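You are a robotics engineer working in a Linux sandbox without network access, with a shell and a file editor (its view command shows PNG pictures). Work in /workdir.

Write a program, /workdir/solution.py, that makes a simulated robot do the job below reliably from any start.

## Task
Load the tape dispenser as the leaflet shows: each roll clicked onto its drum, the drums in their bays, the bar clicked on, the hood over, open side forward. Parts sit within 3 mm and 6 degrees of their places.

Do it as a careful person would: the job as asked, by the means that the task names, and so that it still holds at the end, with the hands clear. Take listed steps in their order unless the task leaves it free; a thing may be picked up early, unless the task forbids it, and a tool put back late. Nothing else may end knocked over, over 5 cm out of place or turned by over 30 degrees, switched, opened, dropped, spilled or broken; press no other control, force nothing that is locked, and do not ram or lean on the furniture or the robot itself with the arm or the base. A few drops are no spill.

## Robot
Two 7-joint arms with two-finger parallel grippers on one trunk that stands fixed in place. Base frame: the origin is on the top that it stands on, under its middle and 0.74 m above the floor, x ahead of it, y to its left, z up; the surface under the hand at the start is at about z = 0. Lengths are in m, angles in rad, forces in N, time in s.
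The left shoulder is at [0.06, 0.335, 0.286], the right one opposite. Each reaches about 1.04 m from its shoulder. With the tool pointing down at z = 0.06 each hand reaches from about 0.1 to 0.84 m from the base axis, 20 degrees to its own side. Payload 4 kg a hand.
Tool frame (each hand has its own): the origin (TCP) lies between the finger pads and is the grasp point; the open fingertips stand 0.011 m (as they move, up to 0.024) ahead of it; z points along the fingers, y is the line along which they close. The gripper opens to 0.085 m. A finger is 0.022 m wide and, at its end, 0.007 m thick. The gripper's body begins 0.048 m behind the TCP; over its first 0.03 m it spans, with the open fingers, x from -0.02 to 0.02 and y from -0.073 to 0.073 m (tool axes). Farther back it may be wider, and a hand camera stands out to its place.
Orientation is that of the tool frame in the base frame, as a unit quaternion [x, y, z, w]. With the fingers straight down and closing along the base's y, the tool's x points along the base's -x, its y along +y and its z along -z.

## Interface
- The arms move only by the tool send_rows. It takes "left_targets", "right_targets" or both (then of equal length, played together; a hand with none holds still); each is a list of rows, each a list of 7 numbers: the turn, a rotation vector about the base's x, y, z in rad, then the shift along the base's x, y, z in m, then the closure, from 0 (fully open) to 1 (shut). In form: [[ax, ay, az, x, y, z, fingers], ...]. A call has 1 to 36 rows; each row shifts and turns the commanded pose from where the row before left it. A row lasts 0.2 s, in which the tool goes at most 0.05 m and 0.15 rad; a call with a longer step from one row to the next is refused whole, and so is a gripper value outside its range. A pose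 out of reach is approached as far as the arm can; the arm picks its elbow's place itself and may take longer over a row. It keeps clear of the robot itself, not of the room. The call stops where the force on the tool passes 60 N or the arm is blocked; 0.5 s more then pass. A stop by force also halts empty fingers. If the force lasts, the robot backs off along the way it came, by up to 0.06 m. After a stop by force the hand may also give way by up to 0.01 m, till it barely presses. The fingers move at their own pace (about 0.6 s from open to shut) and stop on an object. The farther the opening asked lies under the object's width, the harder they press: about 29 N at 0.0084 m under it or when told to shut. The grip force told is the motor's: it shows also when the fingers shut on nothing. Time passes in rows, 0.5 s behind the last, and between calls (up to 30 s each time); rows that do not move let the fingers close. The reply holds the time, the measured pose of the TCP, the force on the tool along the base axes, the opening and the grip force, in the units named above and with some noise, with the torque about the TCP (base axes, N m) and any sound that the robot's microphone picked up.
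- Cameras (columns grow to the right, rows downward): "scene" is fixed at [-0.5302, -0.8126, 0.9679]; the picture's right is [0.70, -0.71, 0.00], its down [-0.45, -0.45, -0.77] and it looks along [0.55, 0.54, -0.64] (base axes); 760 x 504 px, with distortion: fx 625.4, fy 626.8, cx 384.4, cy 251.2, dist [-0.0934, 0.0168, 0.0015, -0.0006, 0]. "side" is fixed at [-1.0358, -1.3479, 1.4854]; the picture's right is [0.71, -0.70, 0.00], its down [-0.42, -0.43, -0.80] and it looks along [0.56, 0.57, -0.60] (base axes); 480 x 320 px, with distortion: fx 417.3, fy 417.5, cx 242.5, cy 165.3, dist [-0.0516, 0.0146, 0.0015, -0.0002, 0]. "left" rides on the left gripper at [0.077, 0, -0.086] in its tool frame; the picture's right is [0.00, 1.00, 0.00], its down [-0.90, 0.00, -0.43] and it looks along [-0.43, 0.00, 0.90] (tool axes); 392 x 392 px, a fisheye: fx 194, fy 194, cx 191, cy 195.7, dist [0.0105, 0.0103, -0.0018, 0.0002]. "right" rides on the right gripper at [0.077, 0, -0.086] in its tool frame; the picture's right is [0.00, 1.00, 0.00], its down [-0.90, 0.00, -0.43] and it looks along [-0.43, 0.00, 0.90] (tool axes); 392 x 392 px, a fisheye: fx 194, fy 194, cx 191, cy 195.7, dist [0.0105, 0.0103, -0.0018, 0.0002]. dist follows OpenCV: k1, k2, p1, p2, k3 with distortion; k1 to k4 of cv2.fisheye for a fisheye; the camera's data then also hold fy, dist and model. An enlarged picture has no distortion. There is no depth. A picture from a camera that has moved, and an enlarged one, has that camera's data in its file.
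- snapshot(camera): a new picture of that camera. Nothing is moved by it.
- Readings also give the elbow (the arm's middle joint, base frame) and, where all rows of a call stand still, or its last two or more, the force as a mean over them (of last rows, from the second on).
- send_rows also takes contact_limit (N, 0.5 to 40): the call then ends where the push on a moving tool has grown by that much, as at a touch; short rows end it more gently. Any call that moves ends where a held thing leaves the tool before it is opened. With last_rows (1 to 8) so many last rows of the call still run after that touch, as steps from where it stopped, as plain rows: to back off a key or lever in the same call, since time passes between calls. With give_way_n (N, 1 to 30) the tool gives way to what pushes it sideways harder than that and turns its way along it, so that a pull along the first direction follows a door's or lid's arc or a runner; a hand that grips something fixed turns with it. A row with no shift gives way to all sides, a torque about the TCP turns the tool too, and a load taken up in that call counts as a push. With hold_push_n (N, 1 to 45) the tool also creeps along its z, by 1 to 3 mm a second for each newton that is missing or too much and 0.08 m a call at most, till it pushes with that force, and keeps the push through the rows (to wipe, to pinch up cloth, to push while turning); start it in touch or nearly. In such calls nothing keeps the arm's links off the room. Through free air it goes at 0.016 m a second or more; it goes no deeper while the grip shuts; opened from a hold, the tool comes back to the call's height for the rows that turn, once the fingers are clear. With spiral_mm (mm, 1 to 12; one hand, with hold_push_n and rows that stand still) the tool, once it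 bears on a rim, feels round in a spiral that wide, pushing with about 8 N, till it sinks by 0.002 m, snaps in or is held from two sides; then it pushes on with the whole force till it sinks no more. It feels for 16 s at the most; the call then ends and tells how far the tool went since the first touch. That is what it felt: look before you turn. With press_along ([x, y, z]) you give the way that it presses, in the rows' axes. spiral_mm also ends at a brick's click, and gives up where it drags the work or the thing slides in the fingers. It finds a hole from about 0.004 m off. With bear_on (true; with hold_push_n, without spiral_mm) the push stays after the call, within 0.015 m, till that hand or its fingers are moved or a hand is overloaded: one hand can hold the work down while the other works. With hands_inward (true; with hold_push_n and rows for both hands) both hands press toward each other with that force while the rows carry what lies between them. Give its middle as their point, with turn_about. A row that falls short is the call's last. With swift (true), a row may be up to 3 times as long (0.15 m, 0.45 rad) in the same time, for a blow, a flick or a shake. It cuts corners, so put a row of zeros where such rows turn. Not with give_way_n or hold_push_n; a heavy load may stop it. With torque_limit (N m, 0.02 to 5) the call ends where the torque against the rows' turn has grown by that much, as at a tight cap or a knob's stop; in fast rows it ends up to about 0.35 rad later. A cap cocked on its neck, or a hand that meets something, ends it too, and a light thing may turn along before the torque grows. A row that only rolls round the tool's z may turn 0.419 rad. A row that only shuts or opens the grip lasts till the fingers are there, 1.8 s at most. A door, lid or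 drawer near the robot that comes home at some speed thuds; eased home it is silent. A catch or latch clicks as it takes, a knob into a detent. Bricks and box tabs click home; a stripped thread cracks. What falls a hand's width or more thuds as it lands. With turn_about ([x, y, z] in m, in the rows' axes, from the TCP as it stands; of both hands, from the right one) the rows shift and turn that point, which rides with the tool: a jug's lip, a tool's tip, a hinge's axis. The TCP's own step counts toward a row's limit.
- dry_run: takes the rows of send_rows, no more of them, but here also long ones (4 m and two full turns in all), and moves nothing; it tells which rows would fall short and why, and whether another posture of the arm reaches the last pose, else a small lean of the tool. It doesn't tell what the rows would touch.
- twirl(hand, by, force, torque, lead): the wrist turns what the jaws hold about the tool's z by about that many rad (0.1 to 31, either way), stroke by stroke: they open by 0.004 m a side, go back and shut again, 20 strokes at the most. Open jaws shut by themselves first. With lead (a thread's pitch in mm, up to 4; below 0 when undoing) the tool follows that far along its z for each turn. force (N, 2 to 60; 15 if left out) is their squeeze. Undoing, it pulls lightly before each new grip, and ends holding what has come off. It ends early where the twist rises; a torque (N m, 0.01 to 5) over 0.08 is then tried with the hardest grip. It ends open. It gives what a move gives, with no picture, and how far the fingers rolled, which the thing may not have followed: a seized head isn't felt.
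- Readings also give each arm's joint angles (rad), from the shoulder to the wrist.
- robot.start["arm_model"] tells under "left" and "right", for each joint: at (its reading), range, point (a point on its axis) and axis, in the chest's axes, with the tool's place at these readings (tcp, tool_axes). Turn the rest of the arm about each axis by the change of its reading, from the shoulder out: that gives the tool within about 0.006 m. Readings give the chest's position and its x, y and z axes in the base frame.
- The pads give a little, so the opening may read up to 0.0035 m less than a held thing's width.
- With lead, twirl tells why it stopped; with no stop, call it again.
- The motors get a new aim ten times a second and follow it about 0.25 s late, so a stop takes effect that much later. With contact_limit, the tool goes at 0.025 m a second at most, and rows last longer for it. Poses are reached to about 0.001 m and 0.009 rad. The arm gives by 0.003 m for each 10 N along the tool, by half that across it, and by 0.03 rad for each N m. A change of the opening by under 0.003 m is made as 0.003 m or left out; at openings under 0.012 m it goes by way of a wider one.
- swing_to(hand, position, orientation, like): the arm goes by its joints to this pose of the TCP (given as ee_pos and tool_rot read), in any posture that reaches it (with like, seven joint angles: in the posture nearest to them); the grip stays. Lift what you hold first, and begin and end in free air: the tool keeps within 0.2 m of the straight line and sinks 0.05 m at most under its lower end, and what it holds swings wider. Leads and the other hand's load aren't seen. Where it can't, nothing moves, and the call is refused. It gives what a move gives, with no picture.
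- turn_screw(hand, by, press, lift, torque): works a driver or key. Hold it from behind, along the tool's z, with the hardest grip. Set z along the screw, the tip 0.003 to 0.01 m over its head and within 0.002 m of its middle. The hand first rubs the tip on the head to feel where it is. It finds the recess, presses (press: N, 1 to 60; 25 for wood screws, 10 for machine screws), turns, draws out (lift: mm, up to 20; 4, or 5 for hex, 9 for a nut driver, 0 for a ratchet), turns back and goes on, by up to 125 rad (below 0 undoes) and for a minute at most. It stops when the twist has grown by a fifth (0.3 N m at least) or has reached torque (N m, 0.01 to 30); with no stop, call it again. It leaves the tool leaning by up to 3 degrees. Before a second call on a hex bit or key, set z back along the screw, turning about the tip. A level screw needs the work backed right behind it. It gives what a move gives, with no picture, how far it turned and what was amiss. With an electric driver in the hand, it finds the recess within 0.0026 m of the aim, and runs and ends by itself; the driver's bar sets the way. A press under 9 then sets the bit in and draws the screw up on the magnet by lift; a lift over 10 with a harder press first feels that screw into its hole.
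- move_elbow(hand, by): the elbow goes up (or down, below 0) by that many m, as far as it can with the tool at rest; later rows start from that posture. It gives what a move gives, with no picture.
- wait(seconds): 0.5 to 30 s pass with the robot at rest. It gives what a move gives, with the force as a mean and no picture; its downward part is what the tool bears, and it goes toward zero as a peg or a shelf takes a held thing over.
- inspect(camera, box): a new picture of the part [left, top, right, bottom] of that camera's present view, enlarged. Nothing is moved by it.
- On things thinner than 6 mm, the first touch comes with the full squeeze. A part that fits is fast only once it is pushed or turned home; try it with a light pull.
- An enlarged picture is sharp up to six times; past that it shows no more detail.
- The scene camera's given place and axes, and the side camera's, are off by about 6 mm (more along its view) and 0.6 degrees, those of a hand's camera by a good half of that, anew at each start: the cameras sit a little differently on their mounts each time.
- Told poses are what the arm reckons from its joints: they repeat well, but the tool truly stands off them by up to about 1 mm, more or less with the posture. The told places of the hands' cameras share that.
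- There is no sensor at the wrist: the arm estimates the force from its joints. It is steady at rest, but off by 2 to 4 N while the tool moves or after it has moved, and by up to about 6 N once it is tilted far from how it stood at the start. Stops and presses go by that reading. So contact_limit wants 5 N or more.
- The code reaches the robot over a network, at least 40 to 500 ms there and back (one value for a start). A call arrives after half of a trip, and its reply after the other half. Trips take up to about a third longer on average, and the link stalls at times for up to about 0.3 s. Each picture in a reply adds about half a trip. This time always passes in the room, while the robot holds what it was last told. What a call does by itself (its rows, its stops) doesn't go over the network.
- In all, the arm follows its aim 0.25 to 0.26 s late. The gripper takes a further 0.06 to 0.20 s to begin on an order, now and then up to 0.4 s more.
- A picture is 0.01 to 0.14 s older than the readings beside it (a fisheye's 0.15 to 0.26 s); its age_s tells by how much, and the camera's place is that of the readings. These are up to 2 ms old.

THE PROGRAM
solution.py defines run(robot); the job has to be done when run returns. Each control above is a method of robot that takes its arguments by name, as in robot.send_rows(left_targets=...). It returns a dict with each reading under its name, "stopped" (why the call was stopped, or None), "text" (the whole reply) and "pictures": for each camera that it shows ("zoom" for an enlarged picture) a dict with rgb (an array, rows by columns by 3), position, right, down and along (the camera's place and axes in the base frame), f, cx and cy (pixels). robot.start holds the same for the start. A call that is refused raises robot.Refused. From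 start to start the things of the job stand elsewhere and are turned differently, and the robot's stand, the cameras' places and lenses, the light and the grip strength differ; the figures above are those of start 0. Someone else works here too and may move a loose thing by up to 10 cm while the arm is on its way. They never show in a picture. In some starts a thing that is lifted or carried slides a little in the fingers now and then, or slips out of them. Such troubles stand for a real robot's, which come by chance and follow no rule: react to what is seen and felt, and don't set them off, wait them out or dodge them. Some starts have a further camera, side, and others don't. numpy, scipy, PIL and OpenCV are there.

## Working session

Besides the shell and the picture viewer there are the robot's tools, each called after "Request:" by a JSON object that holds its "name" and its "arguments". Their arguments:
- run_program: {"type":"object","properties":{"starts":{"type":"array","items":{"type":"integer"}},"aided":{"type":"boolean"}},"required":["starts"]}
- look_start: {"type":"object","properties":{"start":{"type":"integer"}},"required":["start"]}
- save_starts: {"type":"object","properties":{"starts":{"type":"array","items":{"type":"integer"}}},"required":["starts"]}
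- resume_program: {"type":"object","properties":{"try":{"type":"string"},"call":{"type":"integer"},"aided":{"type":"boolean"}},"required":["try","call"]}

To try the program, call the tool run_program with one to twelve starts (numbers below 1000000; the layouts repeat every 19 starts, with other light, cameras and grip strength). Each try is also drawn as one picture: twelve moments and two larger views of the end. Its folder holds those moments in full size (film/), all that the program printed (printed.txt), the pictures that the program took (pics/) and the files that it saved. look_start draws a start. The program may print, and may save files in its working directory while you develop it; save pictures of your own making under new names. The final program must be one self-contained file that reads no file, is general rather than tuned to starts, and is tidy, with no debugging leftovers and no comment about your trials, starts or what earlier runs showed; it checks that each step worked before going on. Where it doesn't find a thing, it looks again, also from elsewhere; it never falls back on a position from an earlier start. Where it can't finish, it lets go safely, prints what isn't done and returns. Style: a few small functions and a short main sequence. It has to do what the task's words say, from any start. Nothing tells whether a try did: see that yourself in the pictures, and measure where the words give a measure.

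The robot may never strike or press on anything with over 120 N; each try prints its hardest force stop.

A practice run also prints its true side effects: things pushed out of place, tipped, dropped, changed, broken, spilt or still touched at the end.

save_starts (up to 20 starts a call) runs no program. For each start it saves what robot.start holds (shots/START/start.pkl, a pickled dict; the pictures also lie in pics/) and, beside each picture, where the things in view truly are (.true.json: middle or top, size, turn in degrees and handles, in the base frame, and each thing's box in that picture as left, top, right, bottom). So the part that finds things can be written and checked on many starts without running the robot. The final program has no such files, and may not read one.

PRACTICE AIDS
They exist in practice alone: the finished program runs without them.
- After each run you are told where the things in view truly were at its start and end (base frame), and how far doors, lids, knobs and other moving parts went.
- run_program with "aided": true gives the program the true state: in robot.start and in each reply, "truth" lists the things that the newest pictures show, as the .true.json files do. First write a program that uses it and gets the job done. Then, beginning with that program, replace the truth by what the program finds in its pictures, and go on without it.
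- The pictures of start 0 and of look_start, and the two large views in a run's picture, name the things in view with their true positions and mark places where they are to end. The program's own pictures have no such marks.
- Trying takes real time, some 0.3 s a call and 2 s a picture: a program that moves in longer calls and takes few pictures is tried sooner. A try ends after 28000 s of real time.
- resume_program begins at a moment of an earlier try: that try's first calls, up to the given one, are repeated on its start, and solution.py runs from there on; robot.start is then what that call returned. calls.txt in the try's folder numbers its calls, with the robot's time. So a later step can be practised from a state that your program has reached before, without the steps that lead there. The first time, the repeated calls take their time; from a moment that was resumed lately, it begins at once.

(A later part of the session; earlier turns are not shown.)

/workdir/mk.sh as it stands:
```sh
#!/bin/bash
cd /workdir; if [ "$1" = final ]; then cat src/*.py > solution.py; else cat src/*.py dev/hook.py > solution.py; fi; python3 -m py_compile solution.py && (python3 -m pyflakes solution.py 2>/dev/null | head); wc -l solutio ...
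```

```bash
cd /workdir; cat src/g_look.py
```

```text
# ---------------------------------------------------------------- looking

# How far a pose may be off: shifts, then turns.
LYING = np.array([5 * MM, 5 * MM, 2.5 * MM, 0.6 * DEG, 0.6 * DEG, 4 * DEG])
LOOSE = np.array([5 * MM, 5 * MM, 5 * MM, 6 * DEG, 6 * DEG, 7 * DEG])
KNOWN = np.array([1.5 * MM, 1.5 * MM, 1.2 * MM, 0.6 * DEG, 0.6 * DEG, 0.8 * DEG])
IN_HAND = np.array([2.5 * MM, 0.8 * MM, 3 * MM, 2 * DEG, 5 * DEG, 2 * DEG])
TUMBLED = LOOSE * (1, 1, 1, 2.2, 2.2, 1.5)
# Shares of a model's edges that are found in a picture.
GOOD_FIT, SURE_FIT = 0.4, 0.72


class Bench:
    """The robot, and what is known of the things on the table."""

    def __init__(self, robot):
        self.robot, self.state = robot, dict(robot.start)
        self.hands = [Hand(self, side) for side in SIDES]
        self.mounts = {camera: np.eye(4) for camera in robot.start["pictures"]}
        self.things = make_things()
        self.floor, self.sounds = 0.3, ""
        self.wide_views = [self.view(picture, camera) for camera, picture in robot.start["pictures"].items()]

    def call(self, name, **arguments):
        try:
            reply = getattr(self.robot, name)(**arguments)
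        except self.robot.Refused as refusal:
            raise Refusal(str(refusal)) from refusal
        self.state.update(reply)
        self.sounds += str(reply.get("heard") or "")
        for hand in self.hands:
            if hand.load:
                hand.load.pose = hand.pose @ hand.grip
        return reply

    def view(self, picture, camera):
        body = np.vstack([MAST] + [balls for hand in self.hands for balls in (hand.chain.column, hand.body())])
        return View(picture, camera, self.mounts, body)

    def snapshot(self, camera):
        return self.view(self.call("snapshot", camera=camera)["pictures"][camera], camera)

    def foreseen(self, hand):
        """The view that a hand's camera would give now, without a new picture."""
        place = zip(("right", "down", "along", "position"), (hand.pose @ hand.eye)[:3].T)
        return self.view({**self.robot.start["pictures"][hand.side], **dict(place)}, hand.side)

    def zoom(self, hand, thing):
        """A picture that is filled by the thing."""
        whole = self.foreseen(hand)
        pixels = whole.project(carry(thing.pose, thing.probes))
        pixels = pixels[pixels[:, 0] > -1e3]
        if len(pixels) > 3:
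            rim = 0.014 * whole.focal[0] / np.linalg.norm(thing.centre - whole.pose[:3, 3])
            half = max(np.ptp(pixels, axis=0).max() / 2 + rim, 30)
            middle = ((pixels.min(0) + pixels.max(0)) / 2).clip(half, whole.size - half)
            if half < 125:
                corners = np.r_[middle - half, middle + half].astype(int).tolist()
                return self.view(self.call("inspect", camera=hand.side, box=corners)["pictures"]["zoom"], hand.side)
        return self.snapshot(hand.side)

    def wall(self):
        """A plane behind the leaflet, which stands with its back to the wall."""
        pose = self.things["leaflet"].pose
        if pose is None:
            return np.array([0, 0, 1, 1.0])
        normal = -pose[:3, 1]
        offsets = [0.1 - normal @ pose[:3, 3]] + [0.11 - normal @ hand.chain.points[1] for hand in self.hands]
        return np.r_[normal, max(offsets)]

    def unhidden(self, thing, points, eye, through=()):
        """Which points have no other thing in front of them."""
        free = np.ones(len(points), bool)
        for other in self.things.values():
            if other is not thing and other.pose is not None and other not in through:
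                back = inverse(other.pose)
                free &= ~hidden(other.shape.solids, carry(back, points), carry(back, eye))
        return free


def match_pose(bench, thing, views, guess, spread, pivot=None, shape=None):
    """The pose near a guess at which a thing fits the views, and the share of its edges that do.

    The pose varies in the axes of the pivot. A seventh value lets a soft ring flatten in the grip.
    """
    shape = shape or thing.shape
    pivot = frame(carry(guess, thing.middle)) if pivot is None else pivot
    local = inverse(pivot) @ guess
    middle = carry(local, thing.middle)

    def pose_at(values):
        return pivot @ frame(values[:3], values[3:6]) @ local

    def place(values, points):
        points = carry(local, points)
        if len(values) > 6:
            points = middle + (points - middle) * (1, 1 - values[6], 1)
        return carry(pivot @ frame(values[:3], values[3:6]), points)

    def edges_in(values, view):
        eye = view.pose[:3, 3]
        edges = shape.visible(carry(inverse(pose_at(values)), eye))
        edges = edges[view.shows(place(values, edges[:, 0]))]
        return edges[bench.unhidden(thing, place(values, edges[:, 0]), eye)]

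    values, share = fit(views, edges_in, place, spread)
    return pose_at(values), share


def best_match(bench, thing, view, spreads, pivot=None, shape=None):
    """Corrects a thing's pose, searching ever wider till the fit is sure; tells whether it is there."""
    pose, share = None, GOOD_FIT
    for k, spread in enumerate(spreads):
        if share < SURE_FIT:
            found, fitting = match_pose(bench, thing, [view], thing.pose, spread, pivot, shape)
            if fitting - 0.04 * k > share:
                pose, share = found, fitting - 0.04 * k
    if pose is not None:
        thing.pose = pose
    return pose is not None


def locate(bench, hand, thing, *spreads):
    return best_match(bench, thing, bench.zoom(hand, thing), spreads)


def locate_load(bench, hand):
    """Measures how the load sits in the fingers."""
    thing, view = hand.load, bench.zoom(hand, hand.load)
    hand.check_load()
    pivot = hand.pose @ frame(Z * (tip_reach(hand.opening) - 5 * MM))
    spreads = [IN_HAND * (k, 1, k, 1, k, 1) for k in (1, 3)]
    if thing.soft:
        spreads = [np.r_[spread * (1, 2, 1, 1, 1, 1), 0.03] for spread in spreads]
    found = best_match(bench, thing, view, spreads, pivot, thing.pinched if abs(hand.grip[1, 2]) > 0.9 else None)
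    hand.grip = inverse(hand.pose) @ thing.pose
    hand.check_load(unseen=not found)
    return found


def outlooks(point, distances, eye):
    """Tool poses from which the hand's camera looks at a point."""
    directions = [Z] + [carry(turn @ spin(slope * DEG, Y), Z) for slope in (22, 42) for turn in yaws(40)]
    return np.array([axes_frame(unit(np.cross(d, X)), -d, point + distance * d) @ roll @ frame(-eye[:3, 3])
                     for d in directions for distance in distances for roll in yaws(72)])


def go_look(bench, point, distance, earlier, thing=None, hands=None):
    """Brings a camera to a clear view of a point that differs from the earlier ones."""
    mount = bench.hands[0].eye
    tools = outlooks(point, (distance, 1.45 * distance), mount)
    eyes = carry(tools, mount[:3, 3])
    cost = 2 * np.linalg.norm(eyes - point, axis=1) / distance
    cost += [4 * np.mean(~bench.unhidden(thing, point + 0.03 * np.array([X, Y, -X, -Y]), eye)) for eye in eyes]
    for view in earlier:
        cost += 2.5 * np.exp(-np.sum((eyes - view.pose[:3, 3]) ** 2, 1) / (0.5 * distance) ** 2)
        cost += 1.5 * np.exp(-apart(tools @ mount, view.pose)[1] ** 2)
    choices = []
    for hand in hands or bench.hands:
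        room = Room(hand, other_arm=False)
        effort, joints = room.rate(tools, hand.carried(), least=0.03)
        effort[carry(tools, hand.carried()[:, :3])[..., 2].min(1) < bench.floor + 0.015] = np.inf
        total = cost + 0.5 * effort + 3 * bool(hand.load) + 0.25 * np.abs(joints - hand.joints).max(1)
        choices += [(total[k], hand, joints[k]) for k in np.argsort(total)[:3] if total[k] < np.inf]
    for _, hand, joints in sorted(choices, key=lambda choice: choice[0]):
        load = hand.load
        try:
            travel(hand, joints)
            return hand
        except Trouble:
            if hand.load is not load:
                raise
    return None


def in_sight(bench, hand, thing):
    view, points = bench.foreseen(hand), carry(thing.pose, thing.probes)
    ray = view.pose[:3, 3] - thing.centre
    seen = view.shows(points, 12) & bench.unhidden(thing, points, view.pose[:3, 3])
    return seen.mean() > 0.8 and np.linalg.norm(ray) < 0.6 and unit(ray)[2] > 0.6


def study(bench, thing, spread):
    """Checks a supposed pose of a thing in close views, against its look-alikes."""
    views = [bench.zoom(hand, thing) for hand in bench.hands if in_sight(bench, hand, thing)]
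    turns = [np.eye(4)] if thing.twin is None else [np.eye(4), thing.twin]
    for _ in range(6):
        if len(views) >= len(turns):
            fits = sorted((match_pose(bench, thing, views, thing.pose @ turn, spread) for turn in turns),
                          key=lambda f: -f[1])
            pose, share = fits[0]
            rivals = [f[1] for f in fits[1:]] + [
                match_pose(bench, thing, views, thing.pose, spread, shape=other.shape)[1]
                for other in bench.things.values() if other.soft and thing.soft and other is not thing]
            lead = share - max(rivals, default=0)
            if share > GOOD_FIT and lead > 0.1 / len(views):
                thing.pose, thing.sure = pose, True
                return True
            if len(views) > 1 and (share < GOOD_FIT * min(1, 0.3 * len(views)) or lead < -0.03):
                break
        if hand := go_look(bench, thing.centre, 0.27, views, thing):
            views.append(bench.zoom(hand, thing))
    return False


def identify(bench, thing, top, fallen):
    """Tries the likeliest places of a thing in a top view."""
    taken = [other.centre for other in bench.things.values()
             if other.sure and other is not thing and other.grasps and other.soft == thing.soft]
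    before = thing.pose
    found = top.candidates(thing.shape, thing.rests if fallen else thing.rests[:1])
    found = [(score, pose) for score, pose in found
             if all(np.linalg.norm((carry(pose, thing.middle) - centre)[:2]) > 0.025 for centre in taken)]
    for score, thing.pose in found[:3]:
        if score > 0.3 * found[0][0] and study(bench, thing, LOOSE if fallen else LYING):
            return True
    thing.pose = before
    return False


def screens(bench):
    return [(t.shape.solids, t.pose) for t in map(bench.things.get, ("leaflet", "carton")) if t.pose is not None]


def sweep(bench, points, distance):
    """Wide pictures of some points, each from a new side."""
    views = []
    for point in points:
        if hand := go_look(bench, point, distance, views):
            views.append(bench.snapshot(hand.side))
    return views


def table_points(bench, offsets):
    return [carry(bench.things["leaflet"].pose, (x, -0.28, 0)) for x in offsets]


def find(bench, thing):
    """Looks for a thing that isn't where it was: at that place, near it, then all over the table."""
    if thing.pose is not None:
        if thing.centre[2] < 0.1 and study(bench, thing, LOOSE):
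            return
        spot, thing.pose = thing.centre * (1, 1, 0), None
        top = TopView(sweep(bench, [spot] * 3, 0.36), spot[:2] + [[-0.3], [0.3]], screens(bench))
        if identify(bench, thing, top, fallen=True):
            return
    views = sweep(bench, table_points(bench, np.arange(-0.6, 0.7, 0.2)), 0.4)
    views += [bench.snapshot(camera) for camera in bench.mounts if camera not in SIDES]
    if not identify(bench, thing, TopView(views, TABLE_AREA, screens(bench)), fallen=True):
        raise Missing(f"the {thing.name} can't be found")


def calibrate(bench, hand):
    """Finds how the camera sits on the hand, from views of the dispenser; takes wide pictures too."""
    dispenser, views, sightings = bench.things["dispenser"], [], []
    points = dispenser.probes[::5]
    for distance in (0.3, 0.25, 0.36, 0.25, 0.3, 0.25, 0.36, 0.3):
        if len(sightings) < 5 and go_look(bench, dispenser.centre, distance, views, dispenser, [hand]):
            views.append(bench.zoom(hand, dispenser))
            if len(views) < 3:
                bench.wide_views.append(bench.snapshot(hand.side))
            fits = [match_pose(bench, dispenser, views[-1:], dispenser.pose @ turn, LYING * (1, 1, 2, 1, 1, 1))
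                    for turn in (np.eye(4), dispenser.twin)[:1 if dispenser.sure else 2]]
            pose, share = max(fits, key=lambda f: f[1])
            if share > GOOD_FIT:
                dispenser.pose, dispenser.sure = pose, True
                sightings.append((views[-1].told, carry(inverse(views[-1].pose) @ pose, points)))
    if len(sightings) < 3:
        raise Trouble(f"the {hand.side} camera got no good views of the dispenser")

    def misses(values):
        truth = carry(dispenser.pose @ frame(values[6:9], values[9:]), points)
        mount = frame(values[:3], values[3:6])
        errors = [(carry(told @ mount, seen) - truth).ravel() / len(points) ** 0.5 for told, seen in sightings]
        return np.concatenate([*errors, values[:6] * (0.1, 0.1, 0.1, 0.05, 0.05, 0.05)]) / MM

    values = least_squares(misses, np.zeros(12), loss="soft_l1", f_scale=0.1).x
    bench.mounts[hand.side] = frame(values[:3], values[3:6])
    dispenser.pose = dispenser.pose @ frame(values[6:9], values[9:])


def look_round(bench):
    """Takes wide pictures from high up, with the wrists turned three ways."""
    for hand in bench.hands:
        hand.move(raised(hand.pose, max(0.35 - hand.pose[2, 3], 0.01)))
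    for hand in bench.hands:
        out = (hand.pose[:3, 3] - hand.chain.points[0])[:2]
        joints = hand.chain.facing(np.arctan2(out[1], out[0]).clip(-1.2, 1.2), 0.12, 1.3)[0]
        for roll in np.array([2.1, 0, -2.1]) * (1 if hand.joints[6] > 0 else -1):
            joints[6] = roll
            travel(hand, joints)
            bench.wide_views.append(bench.snapshot(hand.side))


def get_bearings(bench):
    """Finds the leaflet and the dispenser, and calibrates both hand cameras."""
    look_round(bench)
    top = TopView(bench.wide_views, TABLE_AREA, [])
    views = [view for view in bench.wide_views if view.camera in SIDES]
    for thing in (bench.things["leaflet"], bench.things["dispenser"]):
        fits = [match_pose(bench, thing, views, pose, LYING) for _, pose in top.candidates(thing.shape, thing.rests)]
        if not fits:
            raise Missing(f"the {thing.name} can't be found")
        thing.pose, thing.sure = max(fits, key=lambda f: f[1])[0], False
    bench.floor = 0.155
    for hand in bench.hands:
        calibrate(bench, hand)


def survey(bench):
    """Finds the things on the table that aren't known yet."""
    things, carton = bench.things, bench.things["carton"]
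    bench.wide_views += sweep(bench, table_points(bench, (-0.55, -0.4, 0.5)), 0.4)
    top = TopView(bench.wide_views, TABLE_AREA, screens(bench))
    for score, pose in top.candidates(carton.shape, carton.rests)[:1]:
        carton.pose = pose if score > 0.15 else None
    loose = [t for t in things.values() if t.pose is None and t is not carton and not t.pinched]
    for thing in [t for t in loose if not identify(bench, t, top, fallen=False)]:
        find(bench, thing)
    bench.floor = 0.145
```

```bash
cd /workdir; cat src/h_job.py
```

```text
# ---------------------------------------------------------------- picking and placing

LIFT = 0.13
REGRASP_COST = 5.0
PICK_WAYS = (0.05 * Z, LIFT * Z)
NUDGES = np.array([(0, 0, 0), (1, 0, 0), (-1, 0, 0), (0, 1, 0), (0, -1, 0), (2, 0.7, 0), (-2, -0.7, 0),
                   (-0.7, 2, 0), (0.7, -2, 0)]) * MM


def grasp_costs(hand, thing):
    """For each grasp, the cost of taking the thing from where it lies, and the posture over it."""
    tools = thing.pose @ np.array([grasp.tool for grasp in thing.grasps])
    usable = (tools[:, 2, 2] < -0.3) & (np.abs(tools[:, 2, 1]) < 0.2)
    cost, joints = np.full(len(tools), np.inf), np.zeros((len(tools), 7))
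    room = Room(hand, [thing], other_arm=False)
    for opening in {grasp.opening for grasp in thing.grasps}:
        some = usable & [grasp.opening == opening for grasp in thing.grasps]
        if some.any():
            cost[some], joints[some] = room.rate(tools[some], hand_balls(opening), PICK_WAYS)
    return cost + [grasp.cost for grasp in thing.grasps], joints


def off_diagonal(drum, tools):
    """0 where the fingers close midway between a drum's spokes, 1 where they close along a spoke."""
    closing = tools[..., :3, 1] @ drum.pose[:3, :3]
    return (closing[..., 0] ** 2 - closing[..., 1] ** 2) ** 2


def goal_costs(hand, thing, grasps, goal):
    """Costs and postures, by grasp and by pose of the goal, of bringing the thing there."""
    tools = (goal.base.pose @ np.array(goal.poses))[None] @ np.array([grasp.tool for grasp in grasps])[:, None]
    cost, joints = np.full(tools.shape[:2], np.inf), np.zeros((*tools.shape[:2], 7))
    room, ways = Room(hand, [thing], other_arm=False), (goal.stages[0] / 2 * Z, goal.stages[0] * Z)
    least = -4 * MM if len(grasps) == 1 else -1 * MM
    for opening in {grasp.opening for grasp in grasps}:
        some = (tools[..., 2, 2] < -0.3) & np.array([[grasp.opening == opening] for grasp in grasps])
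        if some.any():
            cost[some], joints[some] = room.rate(tools[some], hand_balls(opening - 4 * MM), ways, least)
    return cost + 5 * thing.soft * off_diagonal(goal.base, tools), joints


def direct_costs(bench, thing, goal):
    return {hand: goal_costs(hand, thing, thing.grasps, goal)[0].min(1) for hand in bench.hands}


def detour_cost(hand, direct):
    """The cost of going on to the goal with a new grasp, of the other hand or of the same."""
    return min(REGRASP_COST + direct[hand.other].min(), 2 * REGRASP_COST + direct[hand].min())


def onward_costs(bench, thing, goal):
    """By hand and grasp, the cost of going on to the goal, if there is one."""
    if goal is None:
        return dict.fromkeys(bench.hands, 0)
    direct = direct_costs(bench, thing, goal)
    return {hand: np.minimum(direct[hand], detour_cost(hand, direct)) for hand in bench.hands}


def best_pick(bench, thing, onward):
    """The cheapest way to take the thing: its cost, the hand, the grasp and the posture over it."""
    choices = []
    for hand in bench.hands:
        cost, joints = grasp_costs(hand, thing)
        cost += onward[hand]
        choices.append((cost.min(), hand, thing.grasps[cost.argmin()], joints[cost.argmin()]))
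    return min(choices, key=lambda choice: choice[0])


def cost_if(bench, moved, pose, thing, goal):
    """What it would cost to take a thing to its goal, if it or another lay somewhere else."""
    real, moved.pose = moved.pose, pose
    cost = best_pick(bench, thing, onward_costs(bench, thing, goal))[0]
    moved.pose = real
    return cost


def close_in(bench, hand, thing, grasp, way, distances):
    """Comes to a grasp from one side, looking at the thing at each distance, and shuts the fingers."""
    for distance in distances:
        expected = thing.pose
        hand.reach(frame(distance * way) @ thing.pose @ grasp.tool, speed=0.015)
        if not locate(bench, hand, thing, KNOWN * (2, 2, 2, 2, 2, 3), LOOSE, TUMBLED) or apart(expected, thing.pose)[0] > 0.015:
            thing.sure = False
            raise Trouble(f"the {thing.name} isn't where it was")
    hand.reach(frame(0.016 * way) @ thing.pose @ grasp.tool)
    hand.reach(thing.pose @ grasp.tool, speed=0.004, contact_limit=7)
    hand.take_hold(thing, grasp)


def pick(bench, thing, goal):
    """Takes a thing up; or, if it is hemmed in, the part that is in the way."""
    cost, hand, grasp, joints = best_pick(bench, thing, onward_costs(bench, thing, goal))
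    if cost == np.inf:
        for other in bench.things.values():
            if goal and other.grasps and other.sure and other not in (thing, goal.base):
                if cost_if(bench, other, None, thing, goal) < np.inf:
                    return pick(bench, other, None)
        thing.sure = False
        raise Trouble(f"no way to carry the {thing.name} to its place")
    hand.set_opening(grasp.opening)
    travel(hand, joints)
    close_in(bench, hand, thing, grasp, Z, (LIFT, 0.04))
    bench.sounds = ""
    hand.reach(raised(hand.pose, 0.02), speed=0.005)
    hand.reach(raised(hand.pose, LIFT - 0.02), speed=0.015)


def meeting_poses(giver):
    """Tool poses in which a hand holds its load out to the other."""
    toward = np.sign(giver.other.chain.points[0, 1])
    poses = []
    for x, y, z in itertools.product((0.27, 0.38, 0.5), (-0.16, 0, 0.16), (0.24, 0.36)):
        for bearing, slope in itertools.product((40, 80), (0, 45, 80)):
            pointing = carry(spin(toward * bearing * DEG) @ spin(slope * DEG, Y), X)
            poses += [axes_frame(unit(np.cross(Z, pointing)), pointing, (x, y, z)) @ roll for roll in QUARTERS]
    return np.array(poses)


def receiving_costs(taker, thing, pose, giver_balls):
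    """For each grasp, the cost of taking the thing from the other hand, and the posture before it."""
    room = Room(taker, [thing], other_arm=False, extra=giver_balls)
    tools = pose @ np.array([grasp.tool for grasp in thing.grasps])
    cost, joints = np.full(len(tools), np.inf), np.zeros((len(tools), 7))
    for opening in {grasp.opening for grasp in thing.grasps}:
        some = np.array([grasp.opening == opening and grasp.cost == 0 for grasp in thing.grasps])
        if some.any():
            cost[some], joints[some] = room.rate(tools[some], hand_balls(opening), (-0.045 * Z, -0.09 * Z),
                                                 least=8 * MM, in_tool=True, upright=0.1)
    return cost, joints


def meeting_posture(giver, onward):
    """The posture in which a hand's load is best taken over by the other hand."""
    tools, plans = meeting_poses(giver), []
    room = Room(giver, other_arm=False)
    cost, joints = room.rate(tools, giver.carried(), (-0.07 * Z,), least=0.03, in_tool=True, upright=0.1)
    for k in np.argsort(cost + RANDOM.uniform(0, 0.7, len(cost))):
        if cost[k] == np.inf or len(plans) > 24 and min(plan[0] for plan in plans) < np.inf:
            break
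        posture = giver.chain.solve(tools[k:k + 1], joints[k])[0]
        body = giver.chain.balls(posture, hand_balls(giver.opening))[0]
        taking = receiving_costs(giver.other, giver.load, tools[k] @ giver.grip, body)[0]
        plans.append((cost[k] + (taking + onward).min(), posture[0]))
    total, posture = min(plans, key=lambda plan: plan[0], default=(np.inf, None))
    if total == np.inf:
        raise Trouble(f"no way to pass the {giver.load.name} from hand to hand")
    return posture


def hand_over(bench, giver, goal):
    thing, taker = giver.load, giver.other
    onward = onward_costs(bench, thing, goal)[taker]
    posture = meeting_posture(giver, onward)
    travel(giver, posture)
    locate_load(bench, giver)
    cost, joints = receiving_costs(taker, thing, thing.pose, giver.body())
    k = np.argmin(cost + onward)
    grasp, meeting = thing.grasps[k], giver.pose
    try:
        if cost[k] + onward[k] == np.inf:
            raise Trouble(f"the {thing.name} is held out badly")
        taker.set_opening(grasp.opening)
        if not follow(taker, joints[k]):
            travel(taker, joints[k])
            if not follow(giver, posture):
                raise Trouble("the hands can't meet")
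        close_in(bench, taker, thing, grasp, -(thing.pose @ grasp.tool)[:3, 2], (0.09, 0.035))
    except Trouble:
        giver.shunned.append(meeting)
        if np.linalg.norm(taker.pose[:3, 3] - thing.centre) < 0.1:
            taker.move(taker.pose @ frame(-0.07 * Z), speed=0.012)
        raise
    giver.let_go(giver.width + 0.02)
    giver.reach(giver.pose @ frame(-0.07 * Z), speed=0.012)


def held_grasp(hand):
    tool = inverse(hand.grip)
    nearest = min(hand.load.grasps, key=lambda g: abs(g.width - hand.width) + np.linalg.norm((g.tool - tool)[:3, 3]))
    return nearest._replace(tool=tool)


def sink(hand, target, slack):
    """Goes down till something is touched; tells whether the tool came within slack of the target."""
    for limit in (6, 8):
        hand.move(raised(target, -1 * MM), speed=0.0025, contact_limit=limit)
        hand.check_load()
        if hand.pose[2, 3] - target[2, 3] < slack:
            return True
    return False


def take_aim(bench, hand, goal, place, first):
    """Looks at the load and at its base, and lines them up; gives the tool's pose for the place."""
    if not locate_load(bench, hand) and first:
        raise Trouble(f"the {hand.load.name} can't be made out in the hand")
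    if not locate(bench, hand, goal.base, KNOWN, LYING) and first:
        goal.base.sure = False
        raise Trouble(f"the {goal.base.name} isn't where it was")
    target = goal.base.pose @ place @ inverse(hand.grip)
    for _ in range(3):
        off = carry(target @ hand.grip, hand.load.probes) - carry(hand.load.pose, hand.load.probes)
        if np.abs(off[:, :2]).max() > 0.45 * MM:
            hand.move(raised(target, -off[:, 2].mean()), speed=0.005)
    return target


def lower(bench, hand, goal, place):
    """Lowers the load stage by stage. Where it catches on an edge, it is tried a little to the side."""
    stages, nudges = [*goal.stages[1:], 0], list(NUDGES)
    hand.reach(raised(goal.base.pose @ place @ inverse(hand.grip), goal.stages[0]))
    while stages:
        target = take_aim(bench, hand, goal, frame(nudges[0]) @ place, len(stages) == len(goal.stages))
        height = hand.pose[2, 3]
        if sink(hand, raised(target, stages[0]), goal.slack):
            stages.pop(0)
            continue
        hand.move(raised(hand.pose, min(height - hand.pose[2, 3], 0.014)), speed=0.005)
        nudges.pop(0)
        if not nudges:
            hand.shunned.append(hand.pose)
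            raise Trouble(f"the {hand.load.name} catches on something")


def back_off(hand, grasp):
    hand.let_go(grasp.opening - 4 * MM)
    hand.reach(raised(hand.pose, 0.03), speed=0.006)
    hand.reach(raised(hand.pose, 0.065))


def put(bench, hand, goal):
    """Sets the load in its place, lets go, and looks where it has come to lie."""
    thing, grasp = hand.load, held_grasp(hand)
    cost, joints = goal_costs(hand, thing, [grasp], goal)
    k = np.argmin(cost[0])
    travel(hand, joints[0, k])
    lower(bench, hand, goal, goal.poses[k])
    thing.sure = False
    back_off(hand, grasp)
    thing.pose = raised(goal.base.pose @ goal.poses[k], (10 * MM - 2 * thing.middle[2]) * thing.soft)
    thing.sure = locate(bench, hand, thing, KNOWN * (1, 1, 2, 4, 4, 4), LOOSE, TUMBLED, TUMBLED)


def free_places(bench, thing):
    """Some poses on the table, in the leaflet's frame, and how much room the thing has in each."""
    spots = lattice(np.arange(-0.5, 0.51, 0.04), np.arange(-0.5, -0.17, 0.04), 0)
    places = np.array([frame(spot) @ turn @ rest for spot in spots for turn in yaws(45) for rest, _ in thing.rests[:1]])
    taken = [carry(t.pose, t.shape.skin) for t in bench.things.values() if t.pose is not None and t is not thing]
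    taken += [hand.chain.column[:, :3] for hand in bench.hands] + [MAST[:1, :3]]
    outlines = carry(bench.things["leaflet"].pose @ places, thing.probes[::3])
    room = cKDTree(np.vstack(taken)[:, :2]).query(outlines[..., :2], distance_upper_bound=0.1)[0].min(1).clip(0, 0.1)
    best = np.argsort(-room * RANDOM.uniform(0.3, 1, len(room)))[:300]
    return places[best], room[best]


def set_down(bench, hand, goal=None):
    """Lays the load on a free part of the table, from where it can be taken on to the goal.

    Tells whether there is such a place.
    """
    thing, grasp, leaflet = hand.load, held_grasp(hand), bench.things["leaflet"]
    places, room = free_places(bench, thing)
    cost, joints = (values[0] for values in goal_costs(hand, thing, [grasp], Goal(leaflet, places, (LIFT,), 0)))
    cost += 8 * np.exp(-room / 0.03)
    tried = [k for k in np.argsort(cost + RANDOM.uniform(0, 2, len(cost)))[:16] if cost[k] < np.inf]
    if not tried:
        return False
    k = min(tried, key=lambda k: cost[k] + 2 * (cost_if(bench, thing, leaflet.pose @ places[k], thing, goal)))
    travel(hand, joints[k])
    locate_load(bench, hand)
    target = leaflet.pose @ places[k] @ inverse(hand.grip)
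    hand.reach(raised(target, 0.06))
    sink(hand, raised(target, -4 * MM), 7 * MM)
    back_off(hand, grasp)
    thing.sure = locate(bench, hand, thing, LYING, TUMBLED)
    return True


def rise(bench):
    """Takes both hands up out of the things."""
    for hand in bench.hands:
        lowest = carry(hand.pose, hand.carried()[:, :3])[:, 2].min()
        if lowest < bench.floor:
            hand.move(raised(hand.pose, bench.floor + 0.01 - lowest), speed=0.012)


def offsets(thing, goal):
    """How far the thing is from the nearest pose of the goal: sideways, upward, and in angle."""
    places = goal.base.pose @ np.array(goal.poses)
    shift, angle = thing.centre - carry(places, thing.middle), apart(places, thing.pose)[1]
    k = np.argmin(np.linalg.norm(shift, axis=1) + 0.03 * angle)
    if len(goal.poses) > 8:
        angle[k] = np.arccos(np.clip(places[k, :3, 2] @ thing.pose[:3, 2], -1, 1))
    return np.linalg.norm(shift[k, :2]), shift[k, 2], angle[k]


def is_at(thing, goal, side=3 * MM, height=2.8 * MM, angle=5 * DEG):
    return thing.sure and bool(np.all(np.abs(offsets(thing, goal)) < (side, height, angle)))


def pass_on(bench, hand, goal, stuck):
    """Puts the load in its place, or takes it anew where that is the better way."""
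    thing = hand.load
    cost = goal_costs(hand, thing, [held_grasp(hand)], goal)[0].min()
    if cost < detour_cost(hand, direct_costs(bench, thing, goal)) + 1 and not stuck:
        put(bench, hand, goal)
    elif "drum" in thing.name or not set_down(bench, hand, goal):
        hand_over(bench, hand, goal)


def bring(bench, thing, goal, done):
    """Works on a thing till it is in its place, whatever it takes: finding, picking, passing, putting."""
    setbacks = 0
    for _ in range(24):
        holder = next((hand for hand in bench.hands if hand.load), None)
        try:
            if holder and holder.load is not thing:
                set_down(bench, holder)
            elif not goal.base.sure:
                find(bench, goal.base)
            elif holder:
                pass_on(bench, holder, goal, setbacks % 4 == 3)
            elif not thing.sure:
                find(bench, thing)
            elif not done():
                pick(bench, thing, goal)
            else:
                return
            setbacks += setbacks % 4 == 3
        except Missing:
            raise
        except Trouble as trouble:
            print(f"{trouble}; trying again")
            setbacks += 1
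            rise(bench)
    raise Trouble(f"the {thing.name} wouldn't go into its place")


def press(bench, thing, base, place, presses):
    """Presses a thing home on its base with the fingertips; tells whether it clicked."""
    tools, choices = base.pose @ place @ np.array([grasp.tool for grasp in presses]), []
    for hand in bench.hands:
        room = Room(hand, [thing, base], other_arm=False)
        cost, joints = room.rate(tools, hand_balls(presses[0].opening), PICK_WAYS)
        cost += [grasp.cost for grasp in presses] + 0.3 * thing.soft * off_diagonal(base, tools)
        choices.append((cost.min(), hand, presses[cost.argmin()], joints[cost.argmin()]))
    cost, hand, grasp, joints = min(choices, key=lambda choice: choice[0])
    if cost == np.inf:
        raise Trouble(f"no way to press on the {thing.name}")
    hand.set_opening(grasp.opening)
    travel(hand, joints)
    hand.reach(raised(hand.pose, -0.06))
    if not locate(bench, hand, base, KNOWN, LYING):
        base.sure = thing.sure = False
        raise Trouble(f"the {base.name} isn't where it was")
    target = base.pose @ place @ grasp.tool
    hand.reach(raised(target, 0.04))
    sink(hand, raised(target, -2 * MM), 6 * MM)
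    for force in (24, 34, 42):
        if "snap" not in bench.sounds:
            hand.send([np.zeros(6)] * 5, hold_push_n=force, press_along=[0, 0, -1])
    hand.reach(raised(hand.pose, 0.09))
    return "snap" in bench.sounds


def insist(bench, step, *arguments):
    """Does a step, and does it again if it goes wrong."""
    for tries_left in range(3, -1, -1):
        try:
            return step(bench, *arguments)
        except Trouble as trouble:
            if not tries_left:
                raise
            print(f"{trouble}; beginning the step anew")
            clear_hands(bench)


def clear_hands(bench):
    rise(bench)
    for hand in bench.hands:
        for _ in range(3):
            try:
                if hand.load:
                    set_down(bench, hand)
            except Trouble as trouble:
                print(trouble)
            rise(bench)


# ---------------------------------------------------------------- the job

def hole_goal(board, x):
    places = [frame((x * MM, 0, HOLE_FLOOR * MM)) @ turn for turn in yaws(15)]
    return Goal(board, places, (0.11, 0.018), 3 * MM)


def stand_in_board(bench, drum, width):
    """Sees to it that the drum stands in a hole of the board where it can be worked on."""
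    board = bench.things["board"]
    for thing in (board, drum):
        if not thing.sure:
            find(bench, thing)
    others = [t.centre for t in bench.things.values() if t.grasps and t is not drum and t.pose is not None
              and not t.soft]
    choices = []
    for x in HOLES_X:
        goal = hole_goal(board, x)
        tools = board.pose @ goal.poses[0] @ np.array([grasp.tool for grasp in rim_presses(width)])
        if min(np.linalg.norm((centre - tools[:, :3, 3].mean(0))[:2]) for centre in others) > 0.075:
            cost = min(Room(hand, [drum], False).rate(tools, hand_balls(0.074), PICK_WAYS)[0].min()
                       for hand in bench.hands)
            choices.append((min(cost, 50) - 4 * is_at(drum, goal, 5 * MM, 6 * MM, 6 * DEG), x))
    if not choices:
        raise Trouble("no hole of the board is free")
    goal = hole_goal(board, min(choices)[1])
    bring(bench, drum, goal, lambda: is_at(drum, goal, 5 * MM, 6 * MM, 6 * DEG))


def load_drum(bench, colour):
    """Clicks the roll onto its drum, which from then on count as one thing."""
    width = ROLL_WIDTH[colour]
    drum, roll, loaded = map(bench.things.get, (f"{colour} drum", f"{width} mm roll", f"loaded {colour} drum"))
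    stand_in_board(bench, drum, width)
    mouth = ROLL_SEAT + width - 9
    ends = (frame(mouth * MM * Z), frame((mouth + width) * MM * Z, np.pi * X))
    goal = Goal(drum, [turn @ end for turn in yaws(15) for end in ends], (0.1, 0.016), 4 * MM)
    bring(bench, roll, goal, lambda: is_at(roll, goal, 3 * MM, (width + 2) * MM, 8 * DEG))
    if not press(bench, roll, drum, np.eye(4), rim_presses(width)):
        drum.sure = roll.sure = False
        raise Trouble(f"the {roll.name} didn't click")
    loaded.pose, loaded.sure = drum.pose, True
    for part in (drum, roll):
        part.pose, part.sure = None, False


def fill_bay(bench, colour):
    half = (ROLL_SEAT + ROLL_WIDTH[colour] / 2) * MM
    seat = frame((BAY_X[colour] * MM - half, AXLE_Y * MM, AXLE_Z * MM), np.pi / 2 * Y)
    goal = Goal(bench.things["dispenser"], [seat @ turn for turn in yaws(10)], (0.11, 0.026), 2.5 * MM)
    loaded = bench.things[f"loaded {colour} drum"]
    if loaded.pose is None:
        load_drum(bench, colour)
    bring(bench, loaded, goal, lambda: is_at(loaded, goal))


def fit_bar(bench):
    bar, seat = bench.things["bar"], frame((0, POST_Y * MM, (POST_Z + 6) * MM))
    places = [seat @ turn @ flip for turn in QUARTERS[::2] for flip in (np.eye(4), spin(np.pi, X))]
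    goal = Goal(bench.things["dispenser"], places, (0.085, 0.02), 6 * MM)
    bring(bench, bar, goal, lambda: is_at(bar, goal, height=6 * MM))
    if not press(bench, bar, goal.base, seat, bar_presses()):
        bar.sure = False
        raise Trouble("the bar didn't click")
    goal.base.shape.join(bar.shape, seat)
    bar.pose, bar.sure = None, False


def fit_hood(bench):
    hood, seat = bench.things["hood"], frame((0, AXLE_Y * MM, PLATE_Z * MM))
    goal = Goal(bench.things["dispenser"], [seat], (0.12, 0.078, 0.014), 2.5 * MM)
    bring(bench, hood, goal, lambda: is_at(hood, goal))


def run(robot):
    bench = Bench(robot)
    steps = {"finding the dispenser": (get_bearings,), "finding the parts": (survey,),
             **{f"the {colour} drum with its roll": (fill_bay, colour) for colour in ROLL_WIDTH},
             "the bar": (fit_bar,), "the hood": (fit_hood,)}
    for name in list(steps):
        try:
            insist(bench, *steps[name])
        except Trouble as trouble:
            print(f"Giving up: {trouble}. Not done: {', '.join(steps)}.")
            break
        del steps[name]
    clear_hands(bench)
```

View /workdir/view/lay.png

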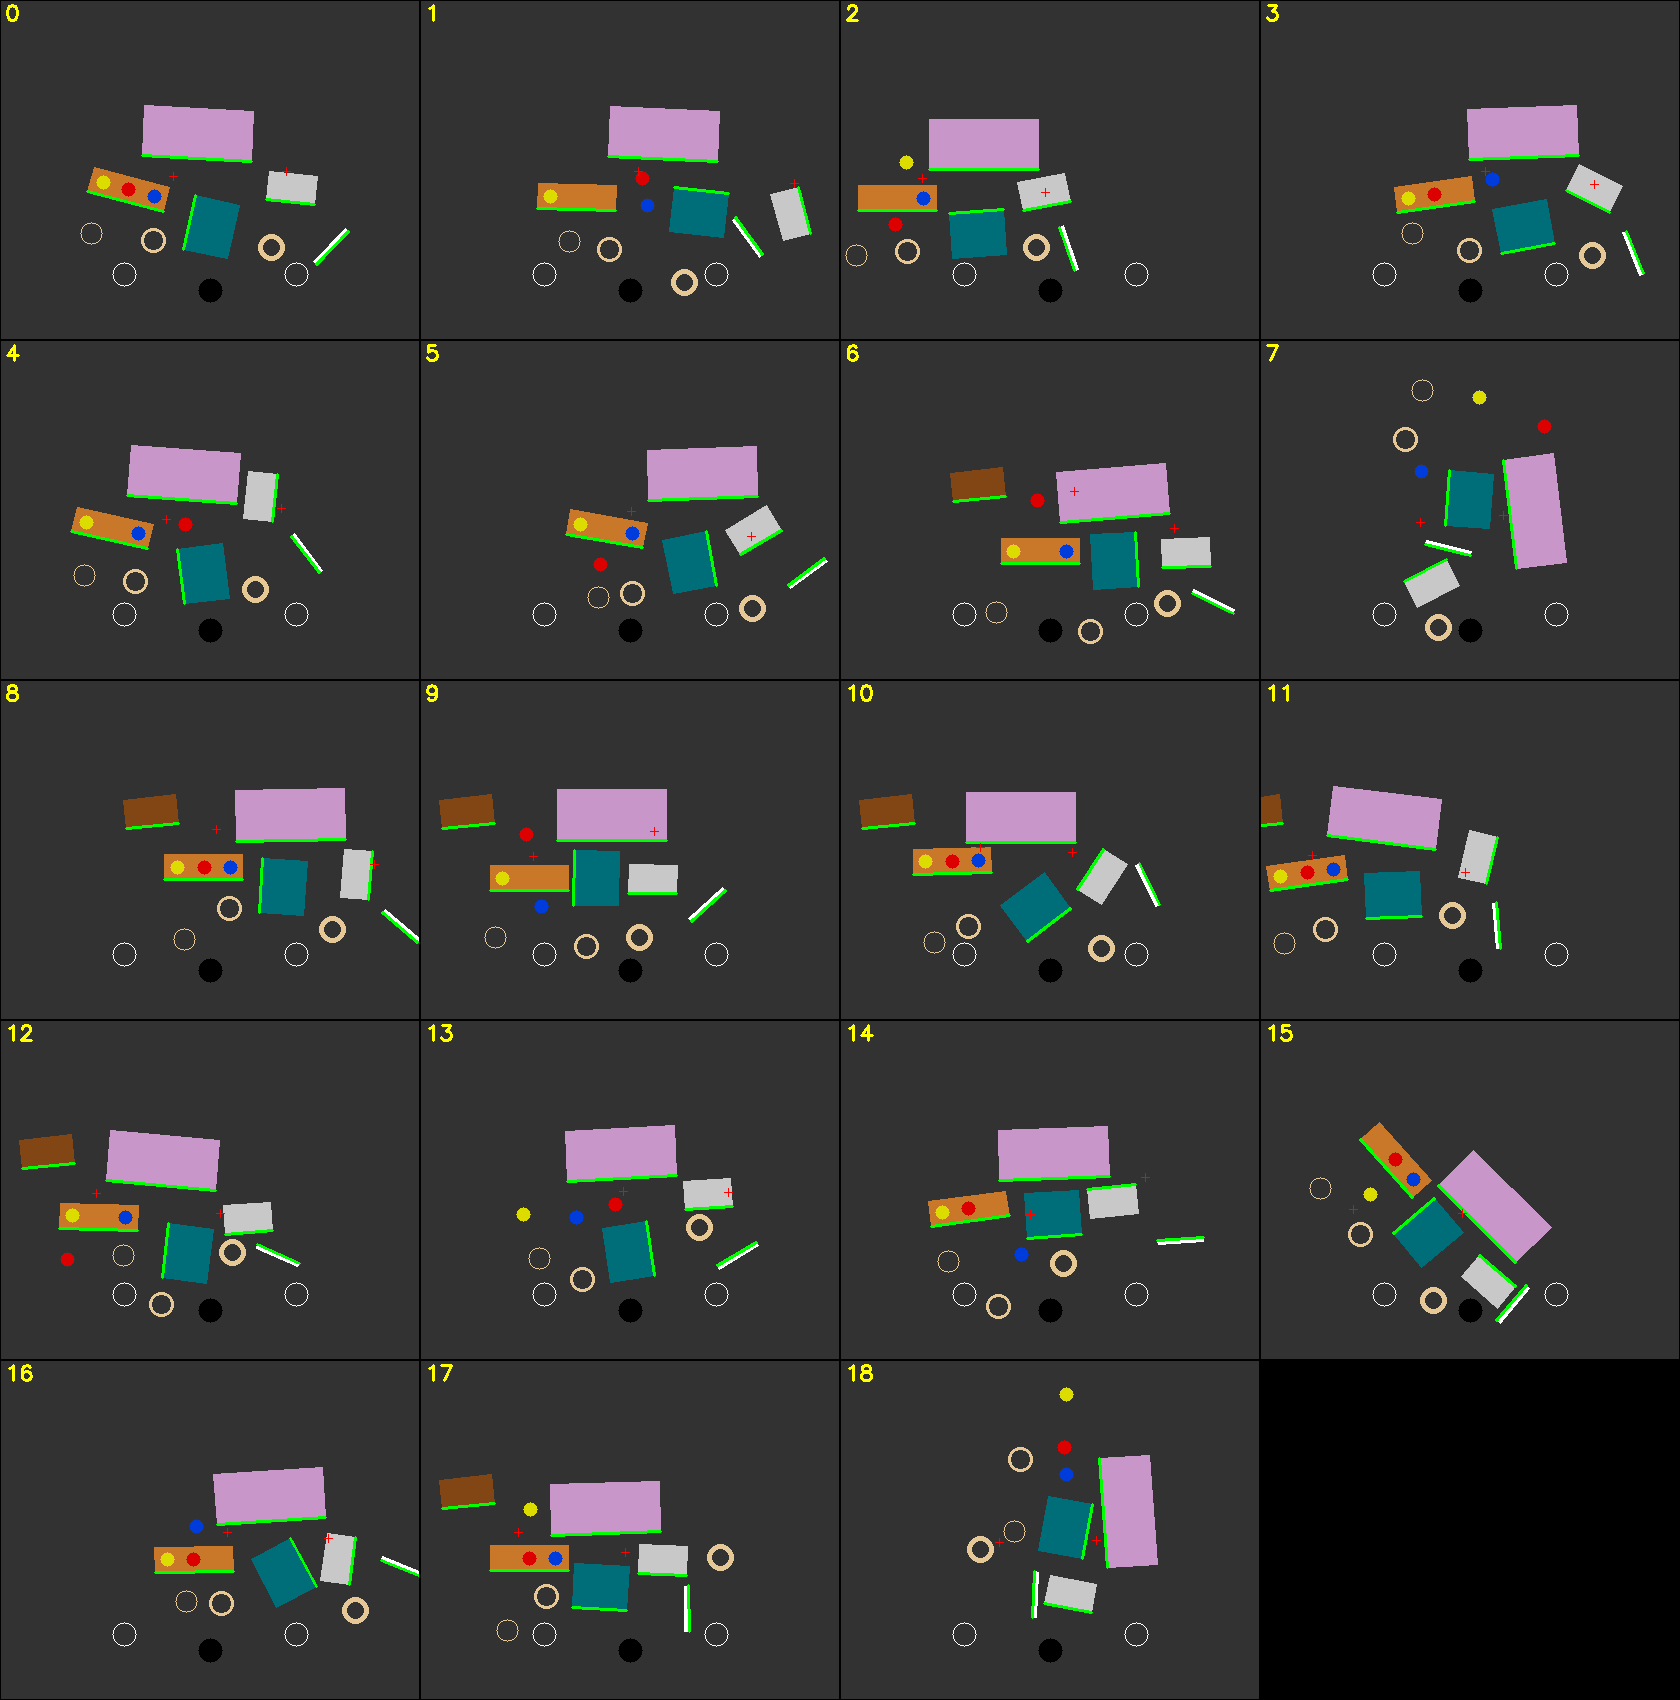

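```bash
cd /workdir; ./mk.sh; export OMP_NUM_THREADS=1 OPENBLAS_NUM_THREADS=1; (timeout 1500 python3 dev/sim.py "range(0,19)" 1 > /tmp/s_seed1.txt 2>&1 &)
```

```text
1886 solution.py
```

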